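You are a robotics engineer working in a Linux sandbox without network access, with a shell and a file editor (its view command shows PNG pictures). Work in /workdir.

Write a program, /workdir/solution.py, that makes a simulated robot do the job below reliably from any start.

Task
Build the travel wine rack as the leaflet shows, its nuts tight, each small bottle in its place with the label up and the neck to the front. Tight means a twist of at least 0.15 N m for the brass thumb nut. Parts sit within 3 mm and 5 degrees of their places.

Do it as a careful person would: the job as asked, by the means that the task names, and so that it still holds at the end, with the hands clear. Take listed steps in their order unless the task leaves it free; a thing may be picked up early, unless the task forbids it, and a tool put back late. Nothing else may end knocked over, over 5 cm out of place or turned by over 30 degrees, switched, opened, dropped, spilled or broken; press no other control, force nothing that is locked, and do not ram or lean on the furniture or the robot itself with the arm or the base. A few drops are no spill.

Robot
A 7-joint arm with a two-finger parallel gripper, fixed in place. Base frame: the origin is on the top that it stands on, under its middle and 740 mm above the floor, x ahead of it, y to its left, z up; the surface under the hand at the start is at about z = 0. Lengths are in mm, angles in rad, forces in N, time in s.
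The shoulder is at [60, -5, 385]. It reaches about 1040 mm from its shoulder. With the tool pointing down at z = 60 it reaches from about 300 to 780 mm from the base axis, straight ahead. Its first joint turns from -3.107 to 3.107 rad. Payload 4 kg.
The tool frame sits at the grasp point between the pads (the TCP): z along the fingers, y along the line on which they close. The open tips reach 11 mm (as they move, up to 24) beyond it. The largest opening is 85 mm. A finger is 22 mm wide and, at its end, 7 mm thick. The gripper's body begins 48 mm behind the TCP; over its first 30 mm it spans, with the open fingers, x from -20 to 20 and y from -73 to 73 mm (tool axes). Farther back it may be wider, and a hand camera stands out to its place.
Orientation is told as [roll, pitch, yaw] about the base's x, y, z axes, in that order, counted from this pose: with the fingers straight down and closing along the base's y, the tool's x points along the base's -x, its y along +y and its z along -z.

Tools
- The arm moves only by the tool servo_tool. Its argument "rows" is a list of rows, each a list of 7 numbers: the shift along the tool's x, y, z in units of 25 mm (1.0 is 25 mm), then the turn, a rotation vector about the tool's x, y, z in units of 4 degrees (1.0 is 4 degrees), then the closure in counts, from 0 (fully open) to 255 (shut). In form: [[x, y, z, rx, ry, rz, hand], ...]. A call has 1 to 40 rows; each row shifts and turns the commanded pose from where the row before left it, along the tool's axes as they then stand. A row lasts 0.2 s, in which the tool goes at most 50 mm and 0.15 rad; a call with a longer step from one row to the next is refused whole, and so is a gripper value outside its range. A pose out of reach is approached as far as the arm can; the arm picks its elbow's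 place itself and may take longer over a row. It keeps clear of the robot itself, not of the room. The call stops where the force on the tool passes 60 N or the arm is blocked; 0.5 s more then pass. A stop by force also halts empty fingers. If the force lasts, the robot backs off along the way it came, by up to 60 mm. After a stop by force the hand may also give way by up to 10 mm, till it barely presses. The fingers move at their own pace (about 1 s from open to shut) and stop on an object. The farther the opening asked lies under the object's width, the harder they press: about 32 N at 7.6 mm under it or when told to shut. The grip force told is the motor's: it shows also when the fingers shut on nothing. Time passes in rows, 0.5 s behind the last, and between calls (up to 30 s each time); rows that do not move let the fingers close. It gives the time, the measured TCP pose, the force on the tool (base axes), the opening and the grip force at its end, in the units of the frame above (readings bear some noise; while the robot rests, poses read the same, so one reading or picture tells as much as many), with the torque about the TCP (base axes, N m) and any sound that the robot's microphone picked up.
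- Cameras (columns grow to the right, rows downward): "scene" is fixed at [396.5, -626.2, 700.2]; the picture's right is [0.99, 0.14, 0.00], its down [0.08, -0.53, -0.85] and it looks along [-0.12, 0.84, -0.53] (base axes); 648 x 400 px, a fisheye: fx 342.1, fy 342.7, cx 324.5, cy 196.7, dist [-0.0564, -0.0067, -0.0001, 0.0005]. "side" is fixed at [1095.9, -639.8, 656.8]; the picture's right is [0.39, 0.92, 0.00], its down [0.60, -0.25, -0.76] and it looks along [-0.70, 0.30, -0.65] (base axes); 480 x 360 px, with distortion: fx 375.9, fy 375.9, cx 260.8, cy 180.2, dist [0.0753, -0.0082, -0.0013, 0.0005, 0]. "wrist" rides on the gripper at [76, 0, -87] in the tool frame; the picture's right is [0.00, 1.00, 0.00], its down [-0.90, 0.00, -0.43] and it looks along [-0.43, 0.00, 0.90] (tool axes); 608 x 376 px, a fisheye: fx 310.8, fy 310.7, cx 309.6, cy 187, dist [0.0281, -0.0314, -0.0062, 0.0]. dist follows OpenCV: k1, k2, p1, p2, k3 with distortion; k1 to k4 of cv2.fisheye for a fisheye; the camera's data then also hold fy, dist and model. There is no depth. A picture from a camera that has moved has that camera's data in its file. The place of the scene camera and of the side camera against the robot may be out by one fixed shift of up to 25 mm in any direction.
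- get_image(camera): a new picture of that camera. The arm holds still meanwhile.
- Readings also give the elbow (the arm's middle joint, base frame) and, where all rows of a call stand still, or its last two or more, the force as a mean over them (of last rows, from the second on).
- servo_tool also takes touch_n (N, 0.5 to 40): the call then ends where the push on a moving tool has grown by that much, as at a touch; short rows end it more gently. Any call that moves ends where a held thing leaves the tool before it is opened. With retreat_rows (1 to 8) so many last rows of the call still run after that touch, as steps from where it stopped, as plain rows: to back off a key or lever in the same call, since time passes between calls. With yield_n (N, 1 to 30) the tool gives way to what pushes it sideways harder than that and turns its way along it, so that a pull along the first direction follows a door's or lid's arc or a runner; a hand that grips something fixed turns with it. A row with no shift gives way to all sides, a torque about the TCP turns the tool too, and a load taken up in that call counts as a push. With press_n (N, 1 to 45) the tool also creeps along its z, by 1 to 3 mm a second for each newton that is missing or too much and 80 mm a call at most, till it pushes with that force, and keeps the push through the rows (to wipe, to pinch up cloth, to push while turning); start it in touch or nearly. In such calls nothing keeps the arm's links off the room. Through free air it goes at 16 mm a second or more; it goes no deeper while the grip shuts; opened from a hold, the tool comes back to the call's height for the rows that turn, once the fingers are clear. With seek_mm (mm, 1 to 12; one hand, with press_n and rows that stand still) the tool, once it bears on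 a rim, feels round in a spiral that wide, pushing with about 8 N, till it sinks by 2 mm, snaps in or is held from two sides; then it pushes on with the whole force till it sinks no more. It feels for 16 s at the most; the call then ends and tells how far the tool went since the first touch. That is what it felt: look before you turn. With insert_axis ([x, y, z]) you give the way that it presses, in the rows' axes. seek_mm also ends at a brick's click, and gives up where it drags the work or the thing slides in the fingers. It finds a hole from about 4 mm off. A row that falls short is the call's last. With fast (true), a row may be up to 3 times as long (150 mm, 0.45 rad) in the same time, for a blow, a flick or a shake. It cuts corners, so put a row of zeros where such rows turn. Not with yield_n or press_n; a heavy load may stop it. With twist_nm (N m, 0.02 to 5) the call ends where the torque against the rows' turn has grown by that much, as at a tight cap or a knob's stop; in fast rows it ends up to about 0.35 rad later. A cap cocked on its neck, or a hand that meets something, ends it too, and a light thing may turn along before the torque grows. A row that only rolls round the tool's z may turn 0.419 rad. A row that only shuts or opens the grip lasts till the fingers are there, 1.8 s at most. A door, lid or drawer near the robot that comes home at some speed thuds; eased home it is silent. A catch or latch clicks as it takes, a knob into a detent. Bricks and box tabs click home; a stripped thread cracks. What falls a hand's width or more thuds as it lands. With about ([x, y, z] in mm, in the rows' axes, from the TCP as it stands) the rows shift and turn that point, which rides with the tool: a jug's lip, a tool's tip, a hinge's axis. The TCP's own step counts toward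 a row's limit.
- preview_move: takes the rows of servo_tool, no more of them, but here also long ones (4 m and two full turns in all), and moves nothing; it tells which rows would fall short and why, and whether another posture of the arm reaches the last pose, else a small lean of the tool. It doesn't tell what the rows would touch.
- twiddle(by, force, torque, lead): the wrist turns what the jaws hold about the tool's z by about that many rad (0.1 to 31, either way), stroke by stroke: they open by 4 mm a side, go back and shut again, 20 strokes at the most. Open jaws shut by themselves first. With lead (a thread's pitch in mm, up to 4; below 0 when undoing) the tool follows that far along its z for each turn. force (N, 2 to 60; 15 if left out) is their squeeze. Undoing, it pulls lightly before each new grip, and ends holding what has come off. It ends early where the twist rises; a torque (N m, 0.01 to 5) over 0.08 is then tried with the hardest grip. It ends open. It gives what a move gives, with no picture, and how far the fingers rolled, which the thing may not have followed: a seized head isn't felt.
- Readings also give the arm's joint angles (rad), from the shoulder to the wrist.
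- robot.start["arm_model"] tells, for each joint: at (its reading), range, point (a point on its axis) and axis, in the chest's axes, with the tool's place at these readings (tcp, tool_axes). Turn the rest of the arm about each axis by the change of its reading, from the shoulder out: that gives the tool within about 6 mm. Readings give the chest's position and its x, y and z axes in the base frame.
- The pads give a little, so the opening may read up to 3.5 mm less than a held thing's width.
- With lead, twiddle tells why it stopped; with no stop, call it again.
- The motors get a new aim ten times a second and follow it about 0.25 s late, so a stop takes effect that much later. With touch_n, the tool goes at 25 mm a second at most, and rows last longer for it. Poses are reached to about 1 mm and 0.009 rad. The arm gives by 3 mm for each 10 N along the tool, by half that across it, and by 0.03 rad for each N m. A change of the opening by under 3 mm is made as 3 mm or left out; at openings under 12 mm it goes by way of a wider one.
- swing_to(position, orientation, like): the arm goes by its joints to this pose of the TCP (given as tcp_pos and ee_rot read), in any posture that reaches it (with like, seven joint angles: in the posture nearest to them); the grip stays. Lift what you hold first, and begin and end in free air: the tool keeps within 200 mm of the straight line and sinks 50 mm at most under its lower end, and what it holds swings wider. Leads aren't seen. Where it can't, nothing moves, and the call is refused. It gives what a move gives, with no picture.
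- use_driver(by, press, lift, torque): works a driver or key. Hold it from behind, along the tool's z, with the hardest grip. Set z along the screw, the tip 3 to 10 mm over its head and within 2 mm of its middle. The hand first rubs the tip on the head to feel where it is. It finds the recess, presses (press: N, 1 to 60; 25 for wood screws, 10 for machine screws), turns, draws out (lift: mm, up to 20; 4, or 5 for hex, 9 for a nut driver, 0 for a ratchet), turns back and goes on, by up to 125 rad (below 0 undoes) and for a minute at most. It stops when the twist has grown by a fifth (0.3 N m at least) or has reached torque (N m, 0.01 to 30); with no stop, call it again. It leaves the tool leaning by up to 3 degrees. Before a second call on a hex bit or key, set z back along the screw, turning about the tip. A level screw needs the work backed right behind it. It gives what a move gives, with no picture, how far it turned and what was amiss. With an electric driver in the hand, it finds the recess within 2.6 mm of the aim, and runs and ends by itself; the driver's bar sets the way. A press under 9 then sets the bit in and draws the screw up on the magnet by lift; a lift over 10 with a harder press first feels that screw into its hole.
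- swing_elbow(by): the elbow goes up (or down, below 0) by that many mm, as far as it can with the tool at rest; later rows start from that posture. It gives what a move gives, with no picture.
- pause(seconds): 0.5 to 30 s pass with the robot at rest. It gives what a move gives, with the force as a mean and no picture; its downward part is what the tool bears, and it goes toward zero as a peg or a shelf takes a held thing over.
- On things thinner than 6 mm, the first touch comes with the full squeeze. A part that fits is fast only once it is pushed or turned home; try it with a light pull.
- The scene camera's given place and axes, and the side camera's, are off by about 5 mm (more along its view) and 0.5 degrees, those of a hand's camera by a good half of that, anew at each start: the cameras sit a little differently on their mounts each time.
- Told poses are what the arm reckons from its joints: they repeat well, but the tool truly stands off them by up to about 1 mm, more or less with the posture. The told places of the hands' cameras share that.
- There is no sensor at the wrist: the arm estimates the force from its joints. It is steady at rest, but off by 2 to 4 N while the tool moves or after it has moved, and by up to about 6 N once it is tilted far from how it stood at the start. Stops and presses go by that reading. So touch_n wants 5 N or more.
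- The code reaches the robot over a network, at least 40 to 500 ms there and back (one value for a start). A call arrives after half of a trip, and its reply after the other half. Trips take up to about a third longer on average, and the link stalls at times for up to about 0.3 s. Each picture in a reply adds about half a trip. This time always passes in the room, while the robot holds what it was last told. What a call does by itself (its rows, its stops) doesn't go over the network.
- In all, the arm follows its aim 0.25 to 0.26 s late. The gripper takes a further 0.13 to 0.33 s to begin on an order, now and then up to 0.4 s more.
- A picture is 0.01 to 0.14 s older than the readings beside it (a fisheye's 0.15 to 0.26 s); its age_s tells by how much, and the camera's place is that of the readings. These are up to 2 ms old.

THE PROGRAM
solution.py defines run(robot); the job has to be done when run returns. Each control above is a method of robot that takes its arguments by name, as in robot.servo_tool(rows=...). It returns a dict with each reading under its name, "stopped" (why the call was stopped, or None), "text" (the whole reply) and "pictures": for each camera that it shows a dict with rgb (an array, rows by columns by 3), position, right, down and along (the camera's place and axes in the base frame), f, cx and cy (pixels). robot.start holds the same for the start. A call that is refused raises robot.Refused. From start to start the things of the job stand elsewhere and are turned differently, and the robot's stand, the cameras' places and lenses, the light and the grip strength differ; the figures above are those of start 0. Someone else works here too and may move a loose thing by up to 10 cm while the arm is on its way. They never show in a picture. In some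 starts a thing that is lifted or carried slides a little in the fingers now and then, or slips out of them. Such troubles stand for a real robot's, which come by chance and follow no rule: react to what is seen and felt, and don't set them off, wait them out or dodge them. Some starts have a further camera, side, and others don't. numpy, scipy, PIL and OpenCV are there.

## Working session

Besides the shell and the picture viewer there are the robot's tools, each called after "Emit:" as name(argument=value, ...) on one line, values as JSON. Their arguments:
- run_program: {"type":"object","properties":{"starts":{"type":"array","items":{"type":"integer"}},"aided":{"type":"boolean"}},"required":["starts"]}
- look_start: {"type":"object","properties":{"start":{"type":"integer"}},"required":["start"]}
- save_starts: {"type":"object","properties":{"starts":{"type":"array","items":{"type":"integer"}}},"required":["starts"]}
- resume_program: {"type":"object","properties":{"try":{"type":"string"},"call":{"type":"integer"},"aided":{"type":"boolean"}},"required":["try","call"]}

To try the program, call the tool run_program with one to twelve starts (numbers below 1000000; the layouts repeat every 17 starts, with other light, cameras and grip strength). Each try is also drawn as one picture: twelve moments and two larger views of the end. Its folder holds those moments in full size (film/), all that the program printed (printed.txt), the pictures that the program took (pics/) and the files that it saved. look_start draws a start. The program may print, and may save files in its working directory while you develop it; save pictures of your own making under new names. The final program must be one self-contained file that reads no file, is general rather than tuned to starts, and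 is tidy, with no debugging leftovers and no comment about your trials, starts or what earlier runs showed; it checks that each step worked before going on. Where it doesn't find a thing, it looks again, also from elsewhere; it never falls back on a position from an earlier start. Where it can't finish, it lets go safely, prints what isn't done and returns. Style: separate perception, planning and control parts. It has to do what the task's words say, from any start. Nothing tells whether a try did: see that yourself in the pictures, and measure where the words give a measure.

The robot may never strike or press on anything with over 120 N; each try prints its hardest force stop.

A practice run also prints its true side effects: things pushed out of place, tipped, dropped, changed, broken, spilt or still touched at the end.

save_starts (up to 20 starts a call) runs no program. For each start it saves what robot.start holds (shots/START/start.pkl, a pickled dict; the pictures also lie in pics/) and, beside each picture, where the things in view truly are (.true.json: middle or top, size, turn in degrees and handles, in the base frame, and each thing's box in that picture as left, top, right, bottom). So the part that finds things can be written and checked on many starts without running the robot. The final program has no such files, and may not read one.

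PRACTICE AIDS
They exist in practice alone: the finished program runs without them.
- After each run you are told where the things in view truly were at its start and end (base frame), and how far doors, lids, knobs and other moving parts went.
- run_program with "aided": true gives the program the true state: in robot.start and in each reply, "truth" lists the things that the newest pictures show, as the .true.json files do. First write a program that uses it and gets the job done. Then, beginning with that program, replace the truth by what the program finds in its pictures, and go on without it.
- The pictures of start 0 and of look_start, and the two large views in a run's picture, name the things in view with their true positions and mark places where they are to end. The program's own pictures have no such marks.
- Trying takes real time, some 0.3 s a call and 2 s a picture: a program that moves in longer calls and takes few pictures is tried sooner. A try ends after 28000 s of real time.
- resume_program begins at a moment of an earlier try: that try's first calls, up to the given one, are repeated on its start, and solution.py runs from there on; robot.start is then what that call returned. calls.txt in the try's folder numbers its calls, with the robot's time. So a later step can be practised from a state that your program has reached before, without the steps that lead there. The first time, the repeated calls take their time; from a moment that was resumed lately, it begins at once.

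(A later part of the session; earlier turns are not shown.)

```bash
cd /workdir && cat src/d_fit.py src/f_find.py src/g_scene.py
```

```text
# =============================================================================
# Perception: fitting an outline to pictures
# =============================================================================
PROFILE_STEP = 0.5


class Probes:
    """Edge strength across a part's predicted outline in one picture."""

    def __init__(self, view, edges, pose, reach, in_the_way):
        self.offsets = np.arange(-reach, reach + 0.01, PROFILE_STEP)
        across = np.arange(-reach - 0.5, reach + 0.51, PROFILE_STEP)
        parts = []
        every = pose(np.vstack([edge.points for edge in edges]))
        hidden = sum((other.hides(view.camera.p, every) for other in in_the_way), np.zeros(len(every))) > 0
        for edge, unseen in zip(edges, np.split(hidden, np.cumsum([len(edge.points) for edge in edges]))):
            world = pose(edge.points)
            pixels = view.project(world)
            along = np.gradient(pixels, axis=0)
            length = np.maximum(np.linalg.norm(along, axis=1), 1e-6)
            normal = along[:, ::-1] * [1, -1] / length[:, None]
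            seen = ~unseen & view.inside(view.free, pixels + 2 * normal) & view.inside(view.free, pixels - 2 * normal)
            if seen.sum() < 3:
                continue
            profile = view.sample(view.channels, pixels[:, None] + across[:, None] * normal[:, None])
            slope = ndimage.uniform_filter1d(profile[:, 2:] - profile[:, :-2], 3, axis=0, mode="nearest")
            outward = np.sign(((view.project(world + 0.1 * edge.out @ pose.R.T) - pixels) * normal).sum(1))
            weight = edge.weight * np.minimum(length / 2, 1)
            columns = (edge.points, pixels, normal, outward, weight, np.linalg.norm(slope, axis=2),
                       np.full(len(pixels), edge.tag))
            parts.append([column[seen] for column in columns])
        self.count = sum(len(part[0]) for part in parts)
        if not self.count:
            return
        (self.points, self.pixels, self.normal, self.outward, self.weight, self.strength,
         self.tags) = (np.concatenate(column) for column in zip(*parts))
        sizes = np.array([1e-2] * 3 + [1e-4] * 3)
        self.slopes = np.column_stack([
            ((view.project(pose.nudged(step)(self.points)) - self.pixels) * self.normal).sum(1) / size
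            for step, size in zip(np.diag(sizes), sizes)] + [self.outward])
        seen = view.camera.inverse @ pose
        shifts = self.slopes[:, :3] @ seen.R.T
        turns = self.slopes[:, 3:6] @ seen.R.T + np.cross(seen.p, shifts)
        self.slopes = np.hstack([self.slopes, -shifts, -turns])

    def support(self, steps):
        """How well the picture bears out the outline after each of these steps."""
        index = np.round((steps @ self.slopes[:, :6].T - self.offsets[0]) / PROFILE_STEP).astype(int)
        level = self.strength / (self.strength + 8.0)
        level = np.pad(level - level.mean(1, keepdims=True), ((0, 0), (1, 1)))
        return level[np.arange(self.count), np.clip(index + 1, 0, level.shape[1] - 1)] @ self.weight

    def peaks(self, spread):
        """The offset and the strength of the likeliest edge on each probe."""
        s = self.strength
        is_peak = (s[:, 1:-1] >= s[:, :-2]) & (s[:, 1:-1] > s[:, 2:])
        merit = is_peak * s[:, 1:-1] * np.exp(-0.5 * (self.offsets[1:-1] / spread) ** 2)
        best, rows = merit.argmax(1) + 1, np.arange(self.count)
        a, b, c = s[rows, best - 1], s[rows, best], s[rows, best + 1]
        fine = np.clip(0.5 * (a - c) / np.minimum(a - 2 * b + c, -1e-6), -0.5, 0.5)
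        return self.offsets[best] + PROFILE_STEP * fine, b * (merit.max(1) > 0)


class Fit:
    """A pose, the share of the outline that was found there, and in how many views."""

    def __init__(self, pose, quality=0.0, views=0, doubt=np.full(6, np.inf), shares=None):
        self.pose, self.quality, self.views, self.doubt, self.shares = pose, quality, views, doubt, shares or {}


def fit_outline(shape, views, pose, slack, search=None, in_the_way=lambda view: (), mount_slack=np.zeros(6)):
    """Fits a part's pose to the edges in some pictures.

    shape(eye) gives its outline, `slack` how far each of its six coordinates is
    trusted, `search` how far to try each of them first, and in_the_way(view) the
    parts that may hide it.  The outline may look a little too wide or too narrow
    all round.  With `mount_slack`, the camera's mount is fitted too, and the views
    take the new one.
    """
    def probe(at, reach):
        found = [Probes(view, shape(at.inverse(view.camera.p)), at, reach, in_the_way(view)) for view in views]
        return [probes for probes in found if probes.count]

    if search is not None:
        pose = search_outline(probe, pose, np.asarray(search, float))
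    prior, prior_mount, bloom = pose, views[0].mount, 0.0
    firmness = 1 / np.maximum(np.hstack([slack, 0.5, mount_slack]), 1e-6) ** 2
    for spread in (9.0, 7.0, 5.0, 3.0) * bool(np.any(mount_slack)) + (2.0, 1.5, 1.2, 1.0, 1.0):
        probes = probe(pose, max(4.0, 2 * spread))
        if not probes:
            return Fit(pose)
        offset, strength = np.concatenate([p.peaks(spread + 0.5) for p in probes], axis=1)
        slopes = np.concatenate([p.slopes for p in probes])
        weight = np.concatenate([p.weight for p in probes])
        home = np.hstack([pose.step_to(prior), 0, views[0].mount.step_to(prior_mount)])
        step = bloom * np.eye(13)[6]
        for _ in range(4):
            miss = offset - slopes @ step
            trust = weight * strength ** 2 / (strength ** 2 + 36) / (1 + (2 * miss / spread) ** 2) ** 2
            normal = (slopes.T * trust) @ slopes + np.diag(firmness)
            step = np.linalg.solve(normal, (slopes.T * trust) @ offset + firmness * home)
        pose, bloom = pose.nudged(step), step[6]
        if np.any(mount_slack):
            for view in views:
                view.remount(view.mount.nudged(step[7:]))
    found = (np.abs(miss) < 0.9) & (strength > 3)
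    tags = np.concatenate([p.tags for p in probes])
    shares = {tag: found[tags == tag].mean() for tag in set(tags)}
    return Fit(pose, found @ weight / max(weight.sum(), 15), len(probes), np.sqrt(np.diag(np.linalg.inv(normal)))[:6], shares)


def search_outline(probe, pose, search):
    """The best of a grid of poses round a guess, coarsely and then finely."""
    for _ in range(2):
        probes = probe(pose, 1.0)
        if not probes:
            break
        rates = np.percentile(np.abs(np.concatenate([p.slopes[:, :6] for p in probes])), 90, axis=0)
        spans = search * rates
        grain = max(1.0, (np.prod(2 * spans[spans > 0.5] + 1) / 4000) ** (1 / max(1, (spans > 0.5).sum())))
        counts = np.round(spans / grain).astype(int)
        axes = [np.linspace(-s, s, 2 * n + 1) if n else [0.0] for s, n in zip(search, counts)]
        steps = np.stack(np.meshgrid(*axes), -1).reshape(-1, 6)
        support = 0
        for p in probe(pose, np.ceil(min(45, np.linalg.norm(spans) + 3))):
            p.strength = ndimage.maximum_filter1d(p.strength, 2 * int(grain - 0.01) + 1, axis=1)
            support = support + p.support(steps)
        pose = pose.nudged(steps[np.argmax(support)])
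        search = np.minimum(search, (grain + 1.5) / np.maximum(rates, 1e-6))
    return pose


# =============================================================================
# Perception: finding parts
# =============================================================================
# A colour's tint is (log red/green, log green/blue).
TINTS = {"red": (0.65, -0.10), "blue": (-0.26, -0.45), "green": (-0.48, 0.24),
         "yellow": (0.05, 0.40), "purple": (0.30, -0.50), "brass": (0.11, 0.38), "walnut": (0.21, 0.10)}


def likeness(view, colour):
    """How much each pixel has of a colour, from 0 to about 1."""
    red, green, blue = np.moveaxis(np.log(view.rgb + np.float32(12)), 2, 0)
    tint, light = red - green + 1j * (green - blue), (red + green + blue) / 3
    if colour == "walnut":
        return 0.5 * (5.3 - np.maximum(light, 4.7)) - np.abs(tint - complex(*TINTS[colour])).astype(np.float32)
    if colour == "white":
        return np.clip((light - 4.9) / 0.5 - np.abs(tint) / 0.2, 0, 1)
    tint = tint / complex(*TINTS[colour])
    return np.clip(1.6 * (tint.real - 1.5 * np.abs(tint.imag)), 0, 1).astype(np.float32)


class Ground:
    """A square grid on the bench, on which several pictures are laid together."""

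    def __init__(self, views, centre, half, grain):
        self.views, self.grain, self.rim = views, grain, int(170 / grain)
        steps = grain * np.arange(-int(half / grain) - self.rim, int(half / grain) + self.rim + 1)
        self.xy = np.dstack(np.meshgrid(centre[0] + steps, centre[1] + steps))
        self.size = len(steps) - 2 * self.rim
        self.level, self.layouts = None, []

    def _layout(self, view, z):
        points = np.dstack([self.xy, np.full(self.xy.shape[:2], z)])
        pixels, sight = view.project(points), view.camera.p - points
        seen = ndimage.minimum_filter(view.inside(view.free, pixels), 3)
        weight = seen * np.maximum(sight[..., 2] / np.linalg.norm(sight, axis=2) - 0.35, 0) ** 2
        return pixels.astype(np.float32), weight.astype(np.float32)

    def mean(self, z, layer):
        """The mean of layer(view, pixels) over the pictures that see a cell of this level."""
        if z != self.level:
            self.level, self.layouts = z, [self._layout(view, z) for view in self.views]
        total, weights = 0.0, 1e-6
        for view, (pixels, weight) in zip(self.views, self.layouts):
            total, weights = total + layer(view, pixels) * weight, weights + weight
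        return total / weights

    def colour(self, z, colour, blur):
        field = self.mean(z, lambda view, pixels: view.sample(likeness(view, colour), pixels))
        return ndimage.gaussian_filter(field.astype(np.float32), blur / self.grain)

    def edges(self, z):
        """Edges on this level as complex numbers, with twice the angle of their normal."""
        def oriented(view, pixels):
            flat = cv2.GaussianBlur(view.sample(view.channels, pixels), (0, 0), 0.7)
            slope = (np.gradient(flat, axis=1) + 1j * np.gradient(flat, axis=0)) ** 2
            return slope.sum(2) / (np.abs(slope).sum(2) + 6.0 ** 2)
        field = self.mean(z, oriented).astype(np.complex64)
        return ndimage.gaussian_filter(field, 0.8) - ndimage.gaussian_filter(field, 5.0)

    def at(self, field, yaw, xs, ys):
        """For a part turned like this on each cell, the field at some of its points."""
        cells = np.round(Pose.flat(0, 0, 0, yaw)(box(xs, ys, (0,))) / self.grain).astype(int) + self.rim
        stack = np.stack([field[row:row + self.size, col:col + self.size] for col, row, _ in cells])
        return stack.reshape(len(xs), len(ys), self.size, self.size)

    def best(self, score, yaws, count):
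        """The poses at which score(yaw) peaks, the best first."""
        top, turn_at = np.full((self.size,) * 2, -np.inf), np.zeros((self.size,) * 2)
        for yaw in yaws:
            value = score(yaw)
            turn_at[value > top] = yaw
            top = np.maximum(top, value)
        cells = np.argwhere((top >= ndimage.maximum_filter(top, int(24 / self.grain) | 1)) & (top > 0.05))
        cells = sorted(map(tuple, cells), key=lambda cell: -top[cell])[:count]
        return [(top[cell], Pose.flat(*self.xy[self.rim + cell[0], self.rim + cell[1]], 0, turn_at[cell])) for cell in cells]

    def slabs(self, count):
        field, (x, y) = self.edges(SLAB[2]), SLAB[:2] / 2

        def score(yaw):
            long = self.at(field, yaw, np.linspace(10 - x, x - 10, 9), (-y, y)).mean((0, 1))
            short = self.at(field, yaw, (-x, x), np.linspace(10 - y, y - 10, 5)).mean((0, 1))
            return ((short - long) * np.exp(-2j * yaw)).real / 2
        return self.best(score, np.arange(0, np.pi, 0.03), count)

    def rails(self, count):
        field = self.colour(TRAY_Z + 17, "walnut", 2)

        def score(yaw):
            bar = self.at(field, yaw, np.linspace(-124, 124, 9), (-26, -19, -4, 4, 19, 26))
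            middle = bar[:, 2:4].min(1)
            sides = middle - np.maximum(bar[:, :2].min(1), bar[:, 4:].min(1))
            ends = middle[[0, -1]] - self.at(field, yaw, (-142, 142), (0,))[:, 0]
            return np.tanh(np.vstack([sides, ends]) / 0.15).mean(0)
        return self.best(score, np.arange(0, np.pi, 0.035), count)

    def hole_pairs(self, count):
        """The poses of rails that would account for two small dark spots."""
        def dark(view, pixels):
            light = np.log(view.channels[..., 0] + 12)
            filled = cv2.morphologyEx(light, cv2.MORPH_CLOSE, np.ones((9, 9), np.uint8))
            return view.sample(cv2.GaussianBlur(filled - light, (0, 0), 1), pixels)
        field = self.mean(TRAY_Z + RAIL[2] - 1, dark)
        ring = np.round(6.5 * spokes(0, 2 * np.pi, 13)[1:, :2] / self.grain).astype(int)
        field = field - np.max([np.roll(field, shift, (0, 1)) for shift in ring], 0)
        peaks = (field >= ndimage.maximum_filter(field, 5)) & (field > 0.08)
        pairs = [(min(first, second), Pose.flat(*(a + b) / 2, 0, np.arctan2(*(b - a)[::-1])))
                 for (first, a), (second, b) in combinations(zip(field[peaks], self.xy[peaks]), 2)
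                 if abs(np.linalg.norm(b - a) - 2 * ROD_X) < 6]
        return [pose for _, pose in sorted(pairs, key=lambda pair: -pair[0])[:count]]

    def bottles(self, colour, count):
        field = self.colour(TRAY_Z + BOTTLE_R + 10, colour, 3)

        def score(yaw):
            cap = self.at(field, yaw, (62, 88), (0,)).mean((0, 1))
            label = self.at(field, yaw, (-58, -28, 3), (-15, 15)).mean((0, 1))
            glass = self.at(field, yaw, (-76, 20, 32), (-12, 12)).mean((0, 1))
            return (cap + label + 2 * np.minimum(cap, label)) / 4 - glass
        return self.best(score, np.arange(0, 2 * np.pi, 0.07), count)

    def brass(self, heights, count):
        field = sum(self.colour(TRAY_Z + z, "brass", 3) for z in heights) / len(heights)
        ring = np.mean([self.at(field, yaw, (-20, 20), (0,)).mean((0, 1)) for yaw in np.arange(4) * np.pi / 4], 0)
        return self.best(lambda yaw: self.at(field, yaw, (0,), (0,))[0, 0] - ring, [0.0], count)

    def standing(self, kind, colour):
        """Poses at which a part of this kind may rest the right way up."""
        if kind is BOTTLES:
            guesses = self.bottles(colour, 2)
        elif kind is RAILS:
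            guesses = self.rails(6) + [(1, pose) for pose in self.hole_pairs(8)]
        else:
            guesses = self.brass((11,) if kind is NUTS else (11, 42), 14)
        return [pose.shifted((TRAY_Z - 1.5 + kind.rest) * UP) for score, pose in guesses if score > 0.35]

    def fallen(self, kind):
        """Poses at which a part of this kind may lie on its side, or lean on something."""
        if kind is NUTS:
            return [pose @ Pose.flat(0, 0, 0, yaw) @ tilted(degrees, 17) for score, pose in self.brass((11,), 6) if score > 0.6
                    for yaw in np.arange(8) * np.pi / 4 for degrees in (-30, 0, 30, 60)]
        colour, within, around, stances = FALLS[kind]
        level = lru_cache(None)(lambda z: self.colour(z, colour, 2))
        yaws = np.arange(0, 2 * np.pi, 4 / np.abs(within).max())

        def mean(points, yaw):
            return sum(self.at(level(6 * round(z / 6)), yaw, (x,), (y,))[0, 0] for x, y, z in points) / len(points)
        return [pose @ stance for stance in stances
                for _, pose in self.best(lambda yaw: mean(stance(within), yaw) - mean(stance(around), yaw), yaws, 6)]


def tilted(degrees, z, about=1):
    return Pose(z * UP, turn(-np.radians(degrees) * np.eye(3)[about]))


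def levelled(pose):
    """This pose, rolled about its x axis till its y axis is level."""
    along = pose.R[:, 0]
    side = unit(np.cross(UP, along))
    return Pose(pose.p, np.column_stack([along, side, np.cross(along, side)]))


# For long parts that have fallen: their colour, points in them, points round them, and how they may lie.
FALLS = {SPACERS: ("brass", box(np.linspace(-21, 21, 5), (-3, 3), (0,)),
                   np.vstack([box((-18, 0, 18), (-14, 14), (0,)), box((-34, 34), (-3, 3), (0,))]),
                   [tilted(0, 10), tilted(15, 17), tilted(35, 26), tilted(60, 34)]),
         RAILS: ("walnut", np.vstack([box((-120, -102, -34, 34, 102, 120), (-9, 9), (6,)), box((-68, 0, 68), (-9,), (6,))]),
                 np.vstack([box((-110, -34, 34, 110), (-26,), (0,)), box((-68, 0, 68), (9, 13), (6,)),
                            box((-140, 140), (0,), (0,))]),
                 [tilted(0, 13, 0), tilted(-25, 22, 0), tilted(-50, 24, 0)])}


def strip_evidence(view, base):
    """How plainly the long side that faces this view shows both ends of the strip."""
    side = np.sign(base.inverse(view.camera.p)[1])
    xs = np.outer((-1, 1), STRIP_HALF + np.array([-9, -7, -5, -3, 3, 5, 7, 9])).ravel()
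    pixels = view.project(base(box(xs, (side * SLAB[1] / 2,), np.arange(0, SLAB[2]))))
    if not view.inside(view.free, pixels).all():
        return np.nan
    face = view.sample(np.log(view.rgb + np.float32(12)), pixels).reshape(2, 2, 4, -1).mean(2)
    steps = face[:, 0] - face[:, 1]
    return np.sqrt(max(np.mean(steps[0] * steps[1]), 0.0))


# =============================================================================
# Perception: what is where
# =============================================================================
MOUNT_SLACK = np.array([4.0, 4.0, 6.0, 0.008, 0.008, 0.008])
HOLD_SLACK = {RAILS: [0.3, 0.6, 1.0, 0.003, 0.02, 0.006], BOTTLES: [2.0, 0.5, 1.0, 0.0, 0.02, 0.006],
              SPACERS: [0.0, 0.5, 2.0, 0.004, 0.01, 0.0], NUTS: [0.0, 0.5, 2.0, 0.0, 0.0, 0.0],
              FALLEN[RAILS]: [2.0, 1.0, 1.0, 0.1, 0.02, 0.02], FALLEN[SPACERS]: [2.0, 1.0, 1.0, 0.0, 0.05, 0.05],
              FALLEN[NUTS]: [1.0, 1.0, 1.0, 0.0, 0.05, 0.1], ON_END: [1.0, 0.6, 1.0, 0.006, 0.02, 0.02]}
FALL_SEARCH = {RAILS: [8, 5, 4, 0.15, 0, 0.03], SPACERS: [5, 4, 5, 0, 0.2, 0.12], NUTS: [5, 5, 3, 0, 0.2, 0.3]}
CLEAR, LIKELY, IN_SIGHT, FAINT = 0.85, 0.62, 0.5, 0.35
SURE = {BASE: 0.75, RAILS: 0.8, BOTTLES: 0.62, SPACERS: 0.72, NUTS: 0.72,
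        FALLEN[RAILS]: 0.66, FALLEN[SPACERS]: 0.66, FALLEN[NUTS]: 0.74}
FALL_DOUBT = 0.06
STANDING = (BOTTLES, RAILS, SPACERS, NUTS)
KIT = [(BOTTLES, colour) for colour in LOWER_ROW + UPPER_ROW] + 4 * [(RAILS, None), (SPACERS, None), (NUTS, None)]


class Scene:
    """What the robot believes to be on the bench and in its hand.  The beds are where
    bottles lay at first, the lanes where rails did, the snags where a grasp failed."""

    def __init__(self):
        self.base, self.parts, self.bench = None, [], None
        self.beds, self.lanes, self.pegs, self.snags = [], [], [], []
        self.held, self.hold = None, None

    def others(self, *but):
        return [part for part in self.parts + [self.base] if part is not None and part not in but]

    def loose(self, kind):
        return [part for part in self.parts if part.kind is kind and not part.fitted]

    def missing(self):
        wanted = list(KIT)
        for part in self.parts:
            wanted.remove((part.kind.upright, part.colour))
        return wanted

    def carried(self, view):
        """The held part, where it was when this picture was taken."""
        return [Part(self.held.kind, view.tool @ self.hold)] if self.held else []

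    def fit(self, part, views, slack, search=None):
        still = self.others(part, self.held)
        return fit_outline(part.kind.outline, views, part.pose, slack, search, lambda view: still + self.carried(view))

    def fit_hold(self, view, search):
        """Fits the held part in the tool frame.  A rail tilts about its middle, where the pads are."""
        kind, others = self.held.kind, self.others(self.held)
        pivot = Pose(RAIL[2] / 2 * UP * (kind is RAILS))
        fit = fit_outline(lambda eye: placed(kind.outline(pivot(eye)), pivot.inverse), [view],
                          view.tool @ self.hold @ pivot, HOLD_SLACK[kind], search, lambda view: others)
        return Fit(view.tool.inverse @ fit.pose @ pivot.inverse, fit.quality)

    def move_base(self, pose):
        shift = pose @ self.base.pose.inverse
        for part in self.parts:
            if part.fitted:
                part.pose = shift @ part.pose
        self.base.pose = pose

    def calibrate(self, views, pose):
        """Fits the base and the camera's mount together to views from all sides."""
        fit = fit_outline(base_edges, views, pose, [8, 8, 0.3, 0.001, 0.001, 0.05], mount_slack=MOUNT_SLACK)
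        if fit.quality > SURE[BASE]:
            self.base = Part(BASE, fit.pose)
        return fit.quality > SURE[BASE]

    def find_base(self, views, centre):
        mount = views[0].mount
        for _, pose in Ground(views, centre, 600, 4.0).slabs(3):
            if self.calibrate(views, pose):
                return True
            for view in views:
                view.remount(mount)
        return False

    def find_base_again(self, views):
        before, fits = self.base.pose, []
        guesses = [Pose.flat(*pose.p[:2], before.p[2], before.yaw + wrap(pose.yaw - before.yaw, np.pi))
                   for _, pose in Ground(views, before.p, 130, 2.5).slabs(5)]
        for guess in [before] + [pose for pose in guesses if abs(wrap(pose.yaw - before.yaw)) < 1.0]:
            if not any(fit.quality > SURE[BASE] for fit in fits):
                self.move_base(guess)
                fits.append(self.fit(self.base, views, [3, 3, 0, 0, 0, 0.02], [10, 10, 0, 0, 0, 0.05]))
        best = max(fits, key=lambda fit: fit.quality)
        self.move_base(best.pose if best.quality > LIKELY else before)
        return best.quality > LIKELY

    def shows_base(self, view, within=2.5, least=IN_SIGHT):
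        """Whether the base is still in its place.  One view can't tell that place as well as a look round does."""
        fit = self.fit(self.base, [view], [3, 3, 0, 0, 0, 0], [4, 4, 0, 0, 0, 0])
        return fit.quality > least and np.linalg.norm(fit.pose.p - self.base.pose.p) < within

    def rod_offset(self, view, place):
        """How far the stub of the rod at a place is seen from where the base has it."""
        foot = self.base.pose @ Pose([place.p[0], place.p[1], 0])
        fit = fit_outline(stub_edges, [view], foot, [3, 3, 0, 0, 0, 0], [4, 4, 0, 0, 0, 0], self.carried)
        return foot.inverse(fit.pose.p) * (fit.quality > IN_SIGHT)

    def inspect(self, parts, views):
        """Checks fitted parts.  Those that sit awry count as loose, those not seen as missing."""
        for part in parts:
            bottle = part.kind is BOTTLES
            slack = [8 if bottle else 3, 3, 1.5, 0.1 * bottle, 0.003, 0.02 * (part.kind not in ROUND)]
            fit = self.fit(part, views, slack, [16 if bottle else 4, 4, 0, 0, 0, 0])
            error = np.abs(part.pose.step_to(fit.pose))
            if fit.quality < IN_SIGHT:
                self.parts.remove(part)
            elif bottle and (np.hypot(*error[:2]) > 2.0 or error[3:].max() > np.radians(4.5)):
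                part.pose, part.fitted = Pose([*fit.pose.p[:2], part.pose.p[2]], fit.pose.R), False

    def find_on_rods(self, part, place, views):
        """The pose of a part that is seen at its place, or hanging on the rods above it."""
        rail, fits = part.kind is RAILS, []
        search = np.array([0, 3, 6, 0, 0.14, 0.025] if rail else [0, 0, 7, 0, 0, 0])
        for height in np.arange(0, ROD_TOP + 8 - place.p[2], 10) if rail else (0,):
            part.pose = self.base.pose @ place.shifted(height * UP)
            fits.append(self.fit(part, views, search + [2, 1, 0, 0.05 * rail, 0, 0], search))
        best = max(fits, key=lambda fit: fit.quality)
        return best.pose if best.quality > LIKELY else None

    def find_parts(self, views, centre, half, kinds):
        """Adds those of the missing parts of these kinds that the views show round a place."""
        ground = Ground(views, centre, half, max(2.0, half / 160))
        for kind, colour in dict.fromkeys(self.missing()):
            guesses = [Part(kind, pose, colour, views) for pose in ground.standing(kind, colour)] if kind in kinds else []
            if FALLEN.get(kind) in kinds:
                guesses += [Part(FALLEN[kind], pose, colour, views) for pose in ground.fallen(kind)]
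            rated = [(self._try_guess(part), part) for part in guesses if not self._crowded(part)]
            for quality, part in sorted(rated, key=lambda pair: -pair[0]):
                if quality > SURE[part.kind] and (kind, colour) in self.missing() and not self._crowded(part):
                    self.parts.append(part)

    def _crowded(self, part):
        return any(part.overlaps(other) for other in self.others(self.held))

    def _try_guess(self, part):
        """Fits a part that may be there to its views, and tells how well that went."""
        kind = part.kind
        if part.fallen:
            search = np.array(FALL_SEARCH[kind.upright])
            fit = self.fit(part, part.views, 1.5 * search + [0, 0, 0, 0, 0.02, 0.05], search)
            part.pose = levelled(fit.pose) if kind.upright in ROUND else fit.pose
            toppled = (part.pose @ kind.inside).R[2, 2] < 0.96 and part.bottom > -3
            return (fit.quality - FALL_DOUBT) * (fit.views > 1 and toppled)
        search = [6, 6, 0, 0, 0, 0] if kind in ROUND else [10, 6, 0, 0, 0, 0.08 if kind is BOTTLES else 0.04]
        fit = self.fit(part, part.views, [6, 6, 3, 1e-4, 1e-4, 0 if kind in ROUND else 0.06], search)
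        part.pose = fit.pose
        part.pose.p[2] = kind.rest + (TRAY_Z if fit.pose.p[2] - kind.rest > TRAY_Z / 2 else 0.0)
        return fit.quality * (fit.views > 1 or kind not in ROUND)


def clutter(part):
    """Gives a function that rates a tool pose by the edges, such as a tray's rim,
    that lie where its fingertips would come down beside a nut."""
    tips = box(np.arange(-12, 13, 3), np.outer((-1, 1), NUT_R + np.arange(6, 19, 2)).ravel(), (0,))
    yaws = np.arange(12) * np.pi / 12
    found = [[1e-4] for _ in yaws]
    for view in part.views if part.kind is NUTS else ():
        slope = np.hypot(*np.gradient(np.log(view.channels[..., 0] + 12)))
        for yaw, values in zip(yaws, found):
            points = Pose.flat(*(part.pose.p + 4 * UP), yaw)(tips)
            pixels = view.project(points)
            values.extend(view.sample(slope, pixels)[view.inside(view.free, pixels) & ~part.hides(view.camera.p, points)])
    levels = np.array([np.sqrt(np.mean(np.square(values))) for values in found])
    return lambda tool: 0.5 * np.interp(lean_and_yaw(tool)[1], yaws, levels / levels.min() - 1, period=np.pi)
```

```bash
cd /workdir && cat src/m_plan.py src/n_grasp.py
```

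```text
# =============================================================================
# Planning: poses of the hand, reach and paths
# =============================================================================
SHOULDER = np.array([60.0, 0.0, 385.0])
WRIST_BACK = 309.5
UPPER_ARM, FOREARM = 420.8, 314.4
ARM_LONGEST, ARM_SHORTEST = 722.0, 253.0
CAMERA_AT = np.array([76.0, 0.0, -87.0])


def hand(point, yaw, pitch=0.0, roll=0.0):
    """The tool pointing down, then tipped.  Its camera looks along the yaw."""
    return Pose(point, Rotation.from_euler("yxz", [pitch, roll, yaw]).as_matrix() @ TOOL_DOWN)


def azimuth(point):
    return np.arctan2(point[1] - SHOULDER[1], point[0] - SHOULDER[0])


def lean_and_yaw(tool):
    """Splits a tool's orientation into a yaw and the lean that follows it."""
    axis = np.cross(UP, -tool.R[:, 2])
    size = np.linalg.norm(axis)
    lean = axis * np.arcsin(min(size, 1.0)) / max(size, 1e-9)
    return lean, Pose(R=turn(-lean) @ tool.R @ TOOL_DOWN).yaw


def wrist_roll(tool):
    """About what the last joint reads at this pose, with the elbow upright."""
    return wrap(lean_and_yaw(tool)[1] - azimuth(tool([0, 0, -WRIST_BACK])) - np.pi)


def stretch(tool):
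    return np.linalg.norm(tool([0, 0, -WRIST_BACK]) - SHOULDER)


def in_forearm(tool):
    """The tool's axes in those of the forearm, with the elbow upright: z along it, x to its underside."""
    wrist, length = tool([0, 0, -WRIST_BACK]), stretch(tool)
    corner = np.arccos(np.clip((length ** 2 + FOREARM ** 2 - UPPER_ARM ** 2) / (2 * length * FOREARM), -1, 1))
    rise = np.arcsin((wrist - SHOULDER)[2] / length) - corner
    return turn([0, rise - np.pi / 2, 0]) @ turn([0, 0, -azimuth(wrist)]) @ tool.R


def wrist_bend(tool):
    """How far the tool points under the line of the forearm."""
    return np.arctan2(*in_forearm(tool)[[0, 2], 2])


def wrist_angles(tool):
    """The sizes of the last three joints' angles."""
    axes = in_forearm(tool)
    return np.abs([np.arctan2(axes[1, 2], axes[0, 2]), np.arccos(np.clip(axes[2, 2], -1, 1)), np.arctan2(axes[2, 1], axes[2, 0])])


def slant(tool):
    return np.arccos(np.clip(-tool.R[2, 2], -1, 1))


def elbow_swerve(elbow, tool):
    """How far the elbow stands beside the upright plane through shoulder and wrist."""
    bearing = azimuth(tool([0, 0, -WRIST_BACK]))
    return abs((elbow - SHOULDER) @ [-np.sin(bearing), np.cos(bearing), 0])


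def path(start, goal, roll_now, step):
    """Poses from start to goal, swung round the arm's column and never through
    the end stop of the last joint."""
    (lean0, yaw0), (lean1, yaw1) = lean_and_yaw(start), lean_and_yaw(goal)
    sweep = wrap(azimuth(goal.p) - azimuth(start.p))
    spin = wrap(yaw1 - yaw0)
    if abs(spin) + abs(sweep) > 0.3:
        spin += 2 * np.pi * np.round((wrist_roll(goal) - roll_now + sweep - spin) / (2 * np.pi))
    ends = [pose.p - SHOULDER for pose in (start, goal)]
    radii = [np.hypot(end[0], end[1]) for end in ends]
    length = np.linalg.norm([radii[1] - radii[0], sweep * max(radii), ends[1][2] - ends[0][2]])
    count = int(max(length / step, np.hypot(spin, np.linalg.norm(lean1 - lean0)) / 0.135)) + 1
    poses = []
    for share in np.arange(1, count + 1) / count:
        point = start.p + share * (goal.p - start.p)
        if abs(sweep) > 0.25:
            bearing = azimuth(start.p) + share * sweep
            point[:2] = SHOULDER[:2] + np.interp(share, (0, 1), radii) * np.array([np.cos(bearing), np.sin(bearing)])
        poses.append(Pose(point, turn(lean0 + share * (lean1 - lean0)) @ turn([0, 0, yaw0 + share * spin]) @ TOOL_DOWN))
    return poses



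# =============================================================================
# Planning: grasps and places
# =============================================================================
CRUISE_Z, LOFTY_Z = 245.0, 335.0
TIP_GAP = 2.5
ROLL_LIMIT = 2.8
LEAST_CLEARANCE, NEIGHBOURLY = 1.5, 40.0
MILD, STEEP = 0.47, 1.07
END_GAP, END_HOLD = 11.0, 9.0
TEETH, MOST_STANDS = (-CRADLE_PITCH / 2, CRADLE_PITCH / 2), 40
HAND_CORNERS = np.vstack(body_hulls() + finger_hulls(40)[1::2])
STROKE_STEP, LEAST_STROKE, MOST_STROKE = 0.14, 14, 20


class Grasp:
    """A pose of the tool in a part's frame, the part's width there, and the
    opening to come and go with."""

    def __init__(self, tool, width, spare, cost=0.0):
        self.tool, self.width, self.opening, self.cost = tool, width, round(width + spare), abs(cost)

    def lowest(self, tool):
        """The height of the open fingers' lowest corner with the tool at this pose."""
        return tool(np.vstack([solid.corners for solid in hand_solids(self.opening)[:4]]))[:, 2].min()

    def tips(self, tool):
        """Where the open fingertips are with the tool at this pose."""
        return tool(box((0,), (-self.opening / 2 - 4, self.opening / 2 + 4), (tip_reach(self.opening),)))


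def tipped(point, height, pitch, roll=0.0):
    """The hand this far over a point, then tipped about it, facing either way."""
    pivot = Pose(point, Rotation.from_euler("yx", [pitch, roll]).as_matrix())
    return [pivot @ hand(height * UP, yaw) for yaw in (0, np.pi)]


def rail_grasps(width, floor, places, steepest=36, spare=10, cost=0.0):
    """Across a rail at these places along it, with the tips just over this floor and the camera well over the rail."""
    for along, pitch in product(places, np.radians(range(-steepest, steepest + 1, 3))):
        for tool in tipped([along, 0, floor + TIP_GAP + 11 * abs(np.sin(pitch))], tip_reach(width), pitch):
            if tool.R[2, 0] > -0.56:
                yield Grasp(tool, width, spare, cost + abs(pitch) + abs(along) / 200)


def toppled_rail_grasps(kind, by_sides, by_top=()):
    """By a rail's sides, or by its top and its foot, with the tips so far short of its far face."""
    for short in by_sides:
        for grasp in rail_grasps(RAIL[1], short, TEETH, 48, 20 if kind is ON_END else 10, short / 60):
            grasp.tool = kind.inside @ grasp.tool
            yield grasp
    for short in by_top:
        yield from rail_grasps(RAIL[2], short - RAIL[1] / 2, TEETH, 48, cost=short / 20)


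def bottle_grasps(width):
    for pitch, roll in product(np.radians(range(-24, 25, 6)), np.radians(range(-30, 31, 3))):
        most = (BOTTLE_R - TIP_GAP - 35 * abs(np.sin(roll)) - 11 * abs(np.sin(pitch))) / np.cos(roll)
        for depth in {min(most, 15), min(most, 8)} if most > 3.5 else ():
            for tool in tipped([BOTTLE_BALANCE, 0, 0], tip_reach(width) - depth, pitch, roll):
                yield Grasp(tool, width, 6, np.hypot(0.6 * pitch, roll) + (15 - depth) / 50)


def round_grasps(width, height, depth):
    """From above, with the tips this deep under the point at height(pitch)."""
    for pitch in np.radians(range(-24, 25, 4)):
        yield Grasp(tipped([0, 0, height(pitch)], tip_reach(width) - depth, pitch)[0], width, 10, pitch)


def side_grasps(radius, length, askew=()):
    """For a round part on its side: across it, with any slant from square to it to along it,
    by its ends, and if need be askew by these angles."""
    for pitch in np.radians(range(-60, 91, 5)):
        least, best = 11 * np.cos(pitch) + 1.5 - length / 2, 12 * np.sin(pitch)
        low = 11 * abs(np.sin(pitch)) + 1.5 - radius
        for along in {max(least, best + shift) for shift in ((-14, 0, 11, 18) if length > 30 else (-length,))}:
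            for tool in tipped([along, 0, low], tip_reach(2 * radius), pitch):
                yield Grasp(tool, 2 * radius, 8, (along - best) / 300)
        for aside in (-5, 0, 5) if abs(pitch) < MILD else ():
            for tool in tipped([aside, 0, low], tip_reach(length), pitch):
                yield Grasp(Pose.flat(0, 0, 0, np.pi / 2) @ tool, length, 8, 0.1 + abs(aside) / 300)
                for yaw in askew:
                    yield Grasp(Pose.flat(0, 0, 0, yaw) @ tool, length + 1.5, 11, 0.5 + abs(aside) / 100)


def end_grasps():
    """For a rail with no room beside it: the fingers come down beyond its end, over
    the height of a tray's rim, and then slide in along it."""
    for pitch, end in product(np.radians(range(0, 37, 3)), (-1, 1)):
        point = [end * (RAIL[0] / 2 + END_GAP + 11 * np.cos(pitch)), 0, RIM_Z - TRAY_Z + TIP_GAP + 11 * np.sin(pitch)]
        for tool in tipped(point, tip_reach(RAIL[1]), end * pitch):
            if tool.R[2, 0] > -0.3:
                yield Grasp(tool, RAIL[1], 10, pitch / 4)


@lru_cache(None)
def grasps(kind):
    """The ways to hold a kind of part, the plainest first."""
    ways = {RAILS: rail_grasps(RAIL[1], 0, (0, *TEETH)),
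            BOTTLES: bottle_grasps(2 * BOTTLE_R),
            SPACERS: round_grasps(2 * SPACER_R, lambda pitch: SPACER_H - 12.4, 12),
            NUTS: round_grasps(2 * NUT_R, lambda pitch: TIP_GAP + 11 * abs(np.sin(pitch)) + 5, 5),
            ON_END: toppled_rail_grasps(ON_END, (0,)),
            FALLEN[RAILS]: toppled_rail_grasps(FALLEN[RAILS], (4, 11, 18), (0, 6)),
            FALLEN[SPACERS]: side_grasps(SPACER_R, SPACER_H),
            FALLEN[NUTS]: side_grasps(NUT_R, NUT_H, np.radians([0, 22, 45, 68, 112, 135, 158]))}[kind]
    camera_high = [grasp for grasp in ways if grasp.tool.R[2, 0] > -0.3 or kind.upright is not kind]
    return sorted(camera_high, key=lambda grasp: grasp.cost)


def alike(kind, pose):
    """The poses in which a part would look just as it does in this one."""
    count = {RAILS: 2, FALLEN[SPACERS]: 2, SPACERS: 24, NUTS: 24}.get(kind, 1)
    return [pose @ Pose.flat(0, 0, 0, 2 * np.pi * i / count) for i in range(count)]


def restated(pose, kind, other):
    """The poses that a part of one kind at this pose has when it is thought of as of the other kind."""
    return [same @ other.inside.inverse for same in alike(kind.upright, pose @ kind.inside)]


def reachable(tool, spare_roll=0.0):
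    return ARM_SHORTEST <= stretch(tool) <= ARM_LONGEST and abs(wrist_roll(tool)) < ROLL_LIMIT - spare_roll


def bench_outline(parts):
    """The lines round the arm's column and these parts.  Beyond them, walls may stand."""
    return ConvexHull(np.vstack([SHOULDER] + [part.pose(part.kind.corners) for part in parts])[:, :2]).equations


def beyond(bench, points):
    return (np.atleast_2d(points)[:, :2] @ bench[:, :2].T + bench[:, 2]).max()


def allowed(tool, bench):
    """Whether the arm gets to this pose without leaning its wrist out into the room."""
    tilt, wrist = slant(tool), stand_off(tool)([0, 0, -WRIST_BACK])
    limit = max(55 - 120 * tilt ** 2, beyond(bench, tool.p) + 10 - 80 * (tilt > MILD))
    return beyond(bench, wrist) < limit and reachable(tool)


def cruising_height(scene):
    """High enough for the rack, and for a rail on its end as long as one has to be righted."""
    return LOFTY_Z if scene.loose(FALLEN[RAILS]) + scene.loose(ON_END) else CRUISE_Z


def strain(scene, tool, grasp, floor, steepest=STEEP):
    """How awkward a slanting hand is, down at the bench."""
    tilt, over = slant(tool), stand_off(tool)
    if tilt > steepest or tool(HAND_CORNERS)[:, 2].min() < RIM_Z + 6 or grasp.lowest(tool) < floor:
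        return np.inf
    twist = 0.0
    for pose in (Pose([*over.p[:2], cruising_height(scene)], tool.R), over, tool) if tilt > MILD else ():
        twist, bend, roll = wrist_angles(pose)
        if not (reachable(pose, 0.2) and twist < 2.4 and 0.5 < bend < 1.85 and roll < 2.5):
            return np.inf
    return tilt ** 2 + 0.05 * twist ** 2


def within_reach(tool):
    """This pose, moved towards or away from the column till the arm gets there."""
    bearing = azimuth(tool.p)
    inward = -2 * np.array([np.cos(bearing), np.sin(bearing), 0])
    for _ in range(200):
        if ARM_SHORTEST <= stretch(tool) <= ARM_LONGEST:
            break
        tool = tool.shifted(inward if stretch(tool) > ARM_LONGEST else -inward)
    return tool


def backed(tool, by):
    return tool.nudged([0, 0, -by, 0, 0, 0])


def stand_off(tool):
    """The pose from which the hand comes in to this one."""
    return backed(tool, 130 if slant(tool) < 0.65 else 60)


def aloft(tool, height):
    return within_reach(Pose([tool.p[0], tool.p[1], height], tool.R))


def overhead(tool, height):
    """The way up from a pose to this height, where a steep hand turns upright."""
    over = aloft(tool, height)
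    return [over, aloft(hand(over.p, lean_and_yaw(tool)[1]), height)] if slant(tool) > 0.65 else [over]


class Obstacles:
    """The surfaces of some parts, as far as a hand at one of these places could meet them."""

    def __init__(self, parts, places, spread=1.3):
        points = np.vstack([part.pose(part.kind.skin) for part in parts])
        owners = np.repeat(np.arange(len(parts)), [len(part.kind.skin) for part in parts])
        near = np.any([np.linalg.norm((points - place)[:, :2], axis=1) < 100 + spread * (points[:, 2] - place[2])
                       for place in np.unique([place.p for place in places], axis=0)], 0)
        self.points, self.owners, self.count = points[near], owners[near], len(parts)

    def gaps(self, tool, opening):
        """How near the hand comes to each part, up to 10 mm."""
        local = tool.inverse(self.points)
        close = (local[:, 2] < -68) | ((np.abs(local[:, 0]) < 30) & (local[:, 2] < 35))
        gaps = np.full(self.count, 10.0)
        np.minimum.at(gaps, self.owners[close], np.min([solid.distance(local[close]) for solid in hand_solids(opening)], 0))
        return gaps


def easiest(poses, grasp, obstacles, bench, dislike=lambda tool: 0.0):
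    """Of these poses of a part, the one where this grasp is least awkward."""
    best, least = None, np.inf
    for pose in sorted(poses, key=lambda pose: abs(wrist_roll(pose @ grasp.tool))):
        tool = pose @ grasp.tool
        cost = dislike(tool) + 0.02 * (wrist_roll(tool) / ROLL_LIMIT) ** 4
        if cost < least and allowed(tool, bench):
            cost += 0.2 * max(0, 0.6 - min(wrist_bend(tool), wrist_bend(aloft(tool, CRUISE_Z))))
            clearance = min(obstacles.gaps(backed(tool, by), grasp.opening).min()
                            for by in ((0, 50, 100) if slant(tool) > 0.7 else (0,)))
            cost += 0.004 * (10 - clearance) if clearance > LEAST_CLEARANCE else np.inf
            if cost < least:
                best, least = pose, cost
    return best, least


def plan_stroke(point):
    """The most upright grasp that can turn a nut at this point, and the yaws of one clockwise stroke."""
    for grasp in grasps(NUTS):
        groups = groupby(np.arange(4 * np.pi, 0, -STROKE_STEP), lambda yaw: reachable(Pose.flat(*point, yaw) @ grasp.tool))
        yaws = max((list(group) for usable, group in groups if usable), key=len, default=[])
        if len(yaws) >= LEAST_STROKE:
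            return grasp, yaws[max(0, len(yaws) - MOST_STROKE) // 2:][:MOST_STROKE]
    raise Trouble("a nut is out of reach")


def pressing(rail):
    """A pose of the tool that has its shut fingertips on the higher end of a rail at this pose."""
    point = max(rail(box((-97, 97), (0,), (RAIL[2],))), key=lambda point: point[2])
    for pitch in np.radians([0, 10, -10, 20, -20]):
        for tool in tipped([0, 0, 0], tip_reach(0), pitch):
            if reachable(Pose.flat(*point, rail.yaw) @ tool):
                return Pose.flat(*point, rail.yaw) @ tool
    raise Trouble("a wedged rail is out of reach")


def turning_left(nut, spare_turns):
    """The most that a nut may need to be turned."""
    return 2 * np.pi * (max(nut.pose.p[2] - NUT_Z, 0) / THREAD_PITCH + spare_turns)


class Move:
    """A part, the way round that it is to be thought of, a grasp, a goal, and the place on the rack, if it goes there."""

    def __init__(self, part, start, grasp, goal, cost):
        self.part, self.start, self.grasp, self.goal, self.cost = part, start, grasp, goal, cost
        self.place = None


def cheapest(moves):
    return min(filter(None, moves), key=lambda move: move.cost, default=None)


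def plan_between(scene, part, starts, ends, ways, steepest=STEEP):
    """The least awkward of these grasps to take a part at one of the starts and to leave it at one of the ends."""
    here, there = (Obstacles(scene.others(part) + scene.pegs, places, 3.0) if part.fallen else
                   Obstacles(scene.others(part), places) for places in (starts, ends))
    cluttered, floor = clutter(part), min(part.bottom, TRAY_Z) - 0.5
    best, least = None, np.inf
    for grasp in ways:
        def at_start(tool):
            snags = sum(np.linalg.norm(grasp.tips(tool) - snag, axis=1).min() < 10 for snag in scene.snags)
            return 0.15 * snags + (strain(scene, tool, grasp, floor, steepest) if part.fallen else cluttered(tool))

        def at_end(tool):
            return strain(scene, tool, grasp, TRAY_Z - 0.5) if part.fallen else 0.0

        if grasp.cost > least:
            break
        start, taking = easiest(starts, grasp, here, scene.bench, at_start)
        if grasp.cost + taking < least:
            end, leaving = easiest(ends, grasp, there, scene.bench, at_end)
            if grasp.cost + taking + leaving < least:
                least = grasp.cost + taking + leaving
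                best = Move(part, start, grasp, end, least)
    return best


def plan_move(scene, part, goal):
    starts = alike(part.kind, part.pose) if part.kind in ROUND else [part.pose]
    return plan_between(scene, part, starts, alike(part.kind, goal), grasps(part.kind))


def has_room(scene, part, pose, margin):
    points = pose(part.kind.skin)
    return all(other.clearance(points) > margin for other in scene.others(part))


def plan_shove(scene, goal):
    """A way to slide a rail sideways, so that the fingers find room beside it."""
    def shoves(by):
        for rail, side in product(scene.loose(RAILS), (-1, 1)):
            aside = rail.pose @ Pose([0, side * by, 0])
            if has_room(scene, rail, aside, 3) and plan_between(scene, rail, [aside], alike(RAILS, goal), grasps(RAILS)):
                move = plan_between(scene, rail, [rail.pose], [aside], end_grasps())
                if move:
                    move.cost += 0.1 * max(0, beyond(scene.bench, aside(RAILS.corners)))
                    yield move
    return cheapest(move for by in (18, 26, 36) for move in shoves(by))


def free_spots(scene, part, kind):
    """The places, in a bed or a lane, where a part has room to rest as one of this kind."""
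    shifts = (0,) if kind is RAILS else (-90, -30, 30, 90)
    spots = scene.beds if kind is BOTTLES else [lane @ Pose([x, 0, kind.rest]) for lane in scene.lanes for x in shifts]
    return [spot for spot in spots if has_room(scene, part, spot @ kind.inside @ part.kind.inside.inverse, 12)]


def plan_clearing(scene, part):
    """A move that takes a loose neighbour out of a part's way."""
    points = part.pose(part.kind.skin)
    near = [other for other in scene.others(part, scene.base) if not (other.fitted or other.fallen)]
    for other in sorted(near, key=lambda other: other.clearance(points, NEIGHBOURLY)):
        if other.clearance(points, NEIGHBOURLY) < NEIGHBOURLY:
            move = cheapest(plan_move(scene, other, spot) for spot in free_spots(scene, other, other.kind)
                            if Part(other.kind, spot).clearance(points, 2 * NEIGHBOURLY) > 1.5 * NEIGHBOURLY)
            if move:
                return move
    return None


def stands(scene, rail, lanes):
    """The poses in which a fallen rail may be stood on its end, to be taken from there to one of these lanes."""
    ends = [lane @ ON_END.inside.inverse for lane in lanes]
    steep = [grasp for grasp in grasps(ON_END) if slant(grasp.tool) < STEEP]
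    spots = sorted(free_spots(scene, rail, ON_END), key=lambda spot: beyond(scene.bench, spot.p))
    poses = (spot @ Pose.flat(0, 0, 0, yaw) for spot in spots for yaw in np.arange(12) * np.pi / 6)
    usable = islice((pose for pose in poses if plan_between(scene, rail, [pose], ends, steep)), MOST_STANDS)
    return [same for pose in usable for same in restated(pose, ON_END, rail.kind)]


def plan_rescue(scene, part):
    """The next move towards standing a fallen part up in a lane.  A rail on its side goes by way of
    standing on its end.  What can't be taken in the right way where it lies is first laid flat in a lane."""
    kind, upright = part.kind, part.kind.upright
    spots = [pose for spot in free_spots(scene, part, upright) for poses in [alike(upright, spot)]
             if plan_between(scene, part, poses, poses, grasps(upright)) for pose in poses]
    starts, ends = alike(kind, part.pose), [spot @ kind.inside.inverse for spot in spots]
    berths = [pose for pose in (spot.shifted(kind.rest * UP) for spot in spots)
              if has_room(scene, part, pose, 8) and beyond(scene.bench, pose(kind.corners)) < 6]
    if not berths:
        return None
    berthed = any(np.linalg.norm(pose.p - part.pose.p) < 8 for pose in berths)
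    move = plan_between(scene, part, starts, ends, grasps(kind), STEEP if berthed or upright is RAILS else MILD)
    if not move and kind is FALLEN[RAILS]:
        ends = stands(scene, part, spots)
        move = ends and plan_between(scene, part, starts, ends, grasps(kind))
    raising = ends and not move and plan_between(scene, part, berths, ends, grasps(kind))
    if raising:
        for steepest, goals in product((MILD, STEEP), [alike(kind, raising.start)] + [berths] * (not berthed)):
            move = move or plan_between(scene, part, starts, goals, grasps(kind), steepest)
    return move or None


def plan_bottles(scene, goals):
    """The first move of the cheapest way to bring bottles to their goals, given by
    colour.  On the way, any loose bottle may be parked in an empty bed."""
    bottles = scene.loose(BOTTLES)
    still = scene.others(*bottles)
    beds = scene.beds + [bed @ Pose.flat(-6, 0, 0, np.pi) for bed in scene.beds]
    slots = [bottle.pose for bottle in bottles] + beds + list(goals.values())
    ghosts = [Part(BOTTLES, slot) for slot in slots]
    bits = 1 << np.arange(len(slots))
    parking = [i for i in range(len(bottles), len(bottles) + len(beds)) if not any(map(ghosts[i].overlaps, still))]
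    homes = [slots.index(goals[bottle.colour]) if bottle.colour in goals else None for bottle in bottles]
    sharing = [bits @ [ghost.overlaps(other) for other in ghosts] for ghost in ghosts]
    costs = np.array([grasp.cost for grasp in grasps(BOTTLES)])

    @lru_cache(None)
    def ways(slot):
        """For each grasp at a slot: whether it can be used, and the slots that it needs empty."""
        obstacles = Obstacles(ghosts + still, [slots[slot]])
        usable, needs = np.zeros(len(costs), bool), np.zeros(len(costs), int)
        for i, grasp in enumerate(grasps(BOTTLES)):
            tool = slots[slot] @ grasp.tool
            if allowed(tool, scene.bench):
                tight = obstacles.gaps(tool, grasp.opening) <= LEAST_CLEARANCE
                usable[i], needs[i] = not tight[len(slots):].any(), bits @ tight[:len(slots)] & ~sharing[slot]
        return usable, needs

    def pending(state):
        return sum(home not in (None, slot) for slot, home in zip(state, homes))

    queue, seen = [(0.0, 0.0, tuple(range(len(bottles))), ())], set()
    while queue and len(seen) < 5000:
        _, cost, state, first = heappop(queue)
        if not pending(state):
            return plan_move(scene, bottles[first[0]], slots[first[1]])
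        if state in seen:
            continue
        seen.add(state)
        for i, (slot, home) in enumerate(zip(state, homes)):
            taken = bits[list(state)].sum() - bits[slot]
            for to in [] if slot == home else parking + [home] * (home is not None):
                if not sharing[to] & (taken | bits[slot] * (to != home)):
                    (here, needs_here), (there, needs_there) = ways(slot), ways(to)
                    total = cost + 1 + costs[here & there & ((needs_here | needs_there) & taken == 0)].min(initial=np.inf)
                    if total < np.inf:
                        after = state[:i] + (to,) + state[i + 1:]
                        heappush(queue, (total + pending(after), total, after, first or (i, to)))
    return None


def rail_places(z):
    return {"back": Pose.flat(0, ROD_Y, z), "front": Pose.flat(0, -ROD_Y, z)}


def rod_places(z):
    return {number: Pose(foot + z * UP) for number, foot in enumerate(ROD_FEET)}


def bottle_places(row, rail_z):
    return {colour: Pose.flat(CRADLE_PITCH * (i - 1), BOTTLE_Y, rail_z + BOTTLE_OVER_RAIL, -np.pi / 2)
            for i, colour in enumerate(row)}


def round_of_looks(place, height, rolls=(-2.35, -0.8, 0.8, 2.35)):
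    """Upright poses over a place that differ by a roll of the last joint."""
    over = within_reach(hand([place[0], place[1], height], 0)).p
    return [hand(over, azimuth(over) + np.pi + roll) for roll in rolls]


def viewpoint(eye, target):
    """An upright pose with the camera at the eye, looking at the target as nearly as it can."""
    wanted = np.arctan2(target[1] - eye[1], target[0] - eye[0])
    for swerve in sorted(np.arange(-1.2, 1.3, 0.1), key=abs):
        tool = hand([0, 0, 0], wanted + swerve)
        tool = within_reach(tool.shifted(eye - tool(CAMERA_AT)))
        if abs(wrist_roll(tool)) < ROLL_LIMIT:
            break
    return tool


def clusters(parts, radius=200.0):
    """The middles of the groups in which these parts lie."""
    points, middles = np.array([part.pose.p for part in parts]).reshape(-1, 3), []
    while len(points):
        near = np.linalg.norm(points - points[0], axis=1) < radius
        near |= np.linalg.norm(points - points[near].mean(0), axis=1) < radius
        middles.append(points[near].mean(0))
        points = points[~near]
    return middles
```

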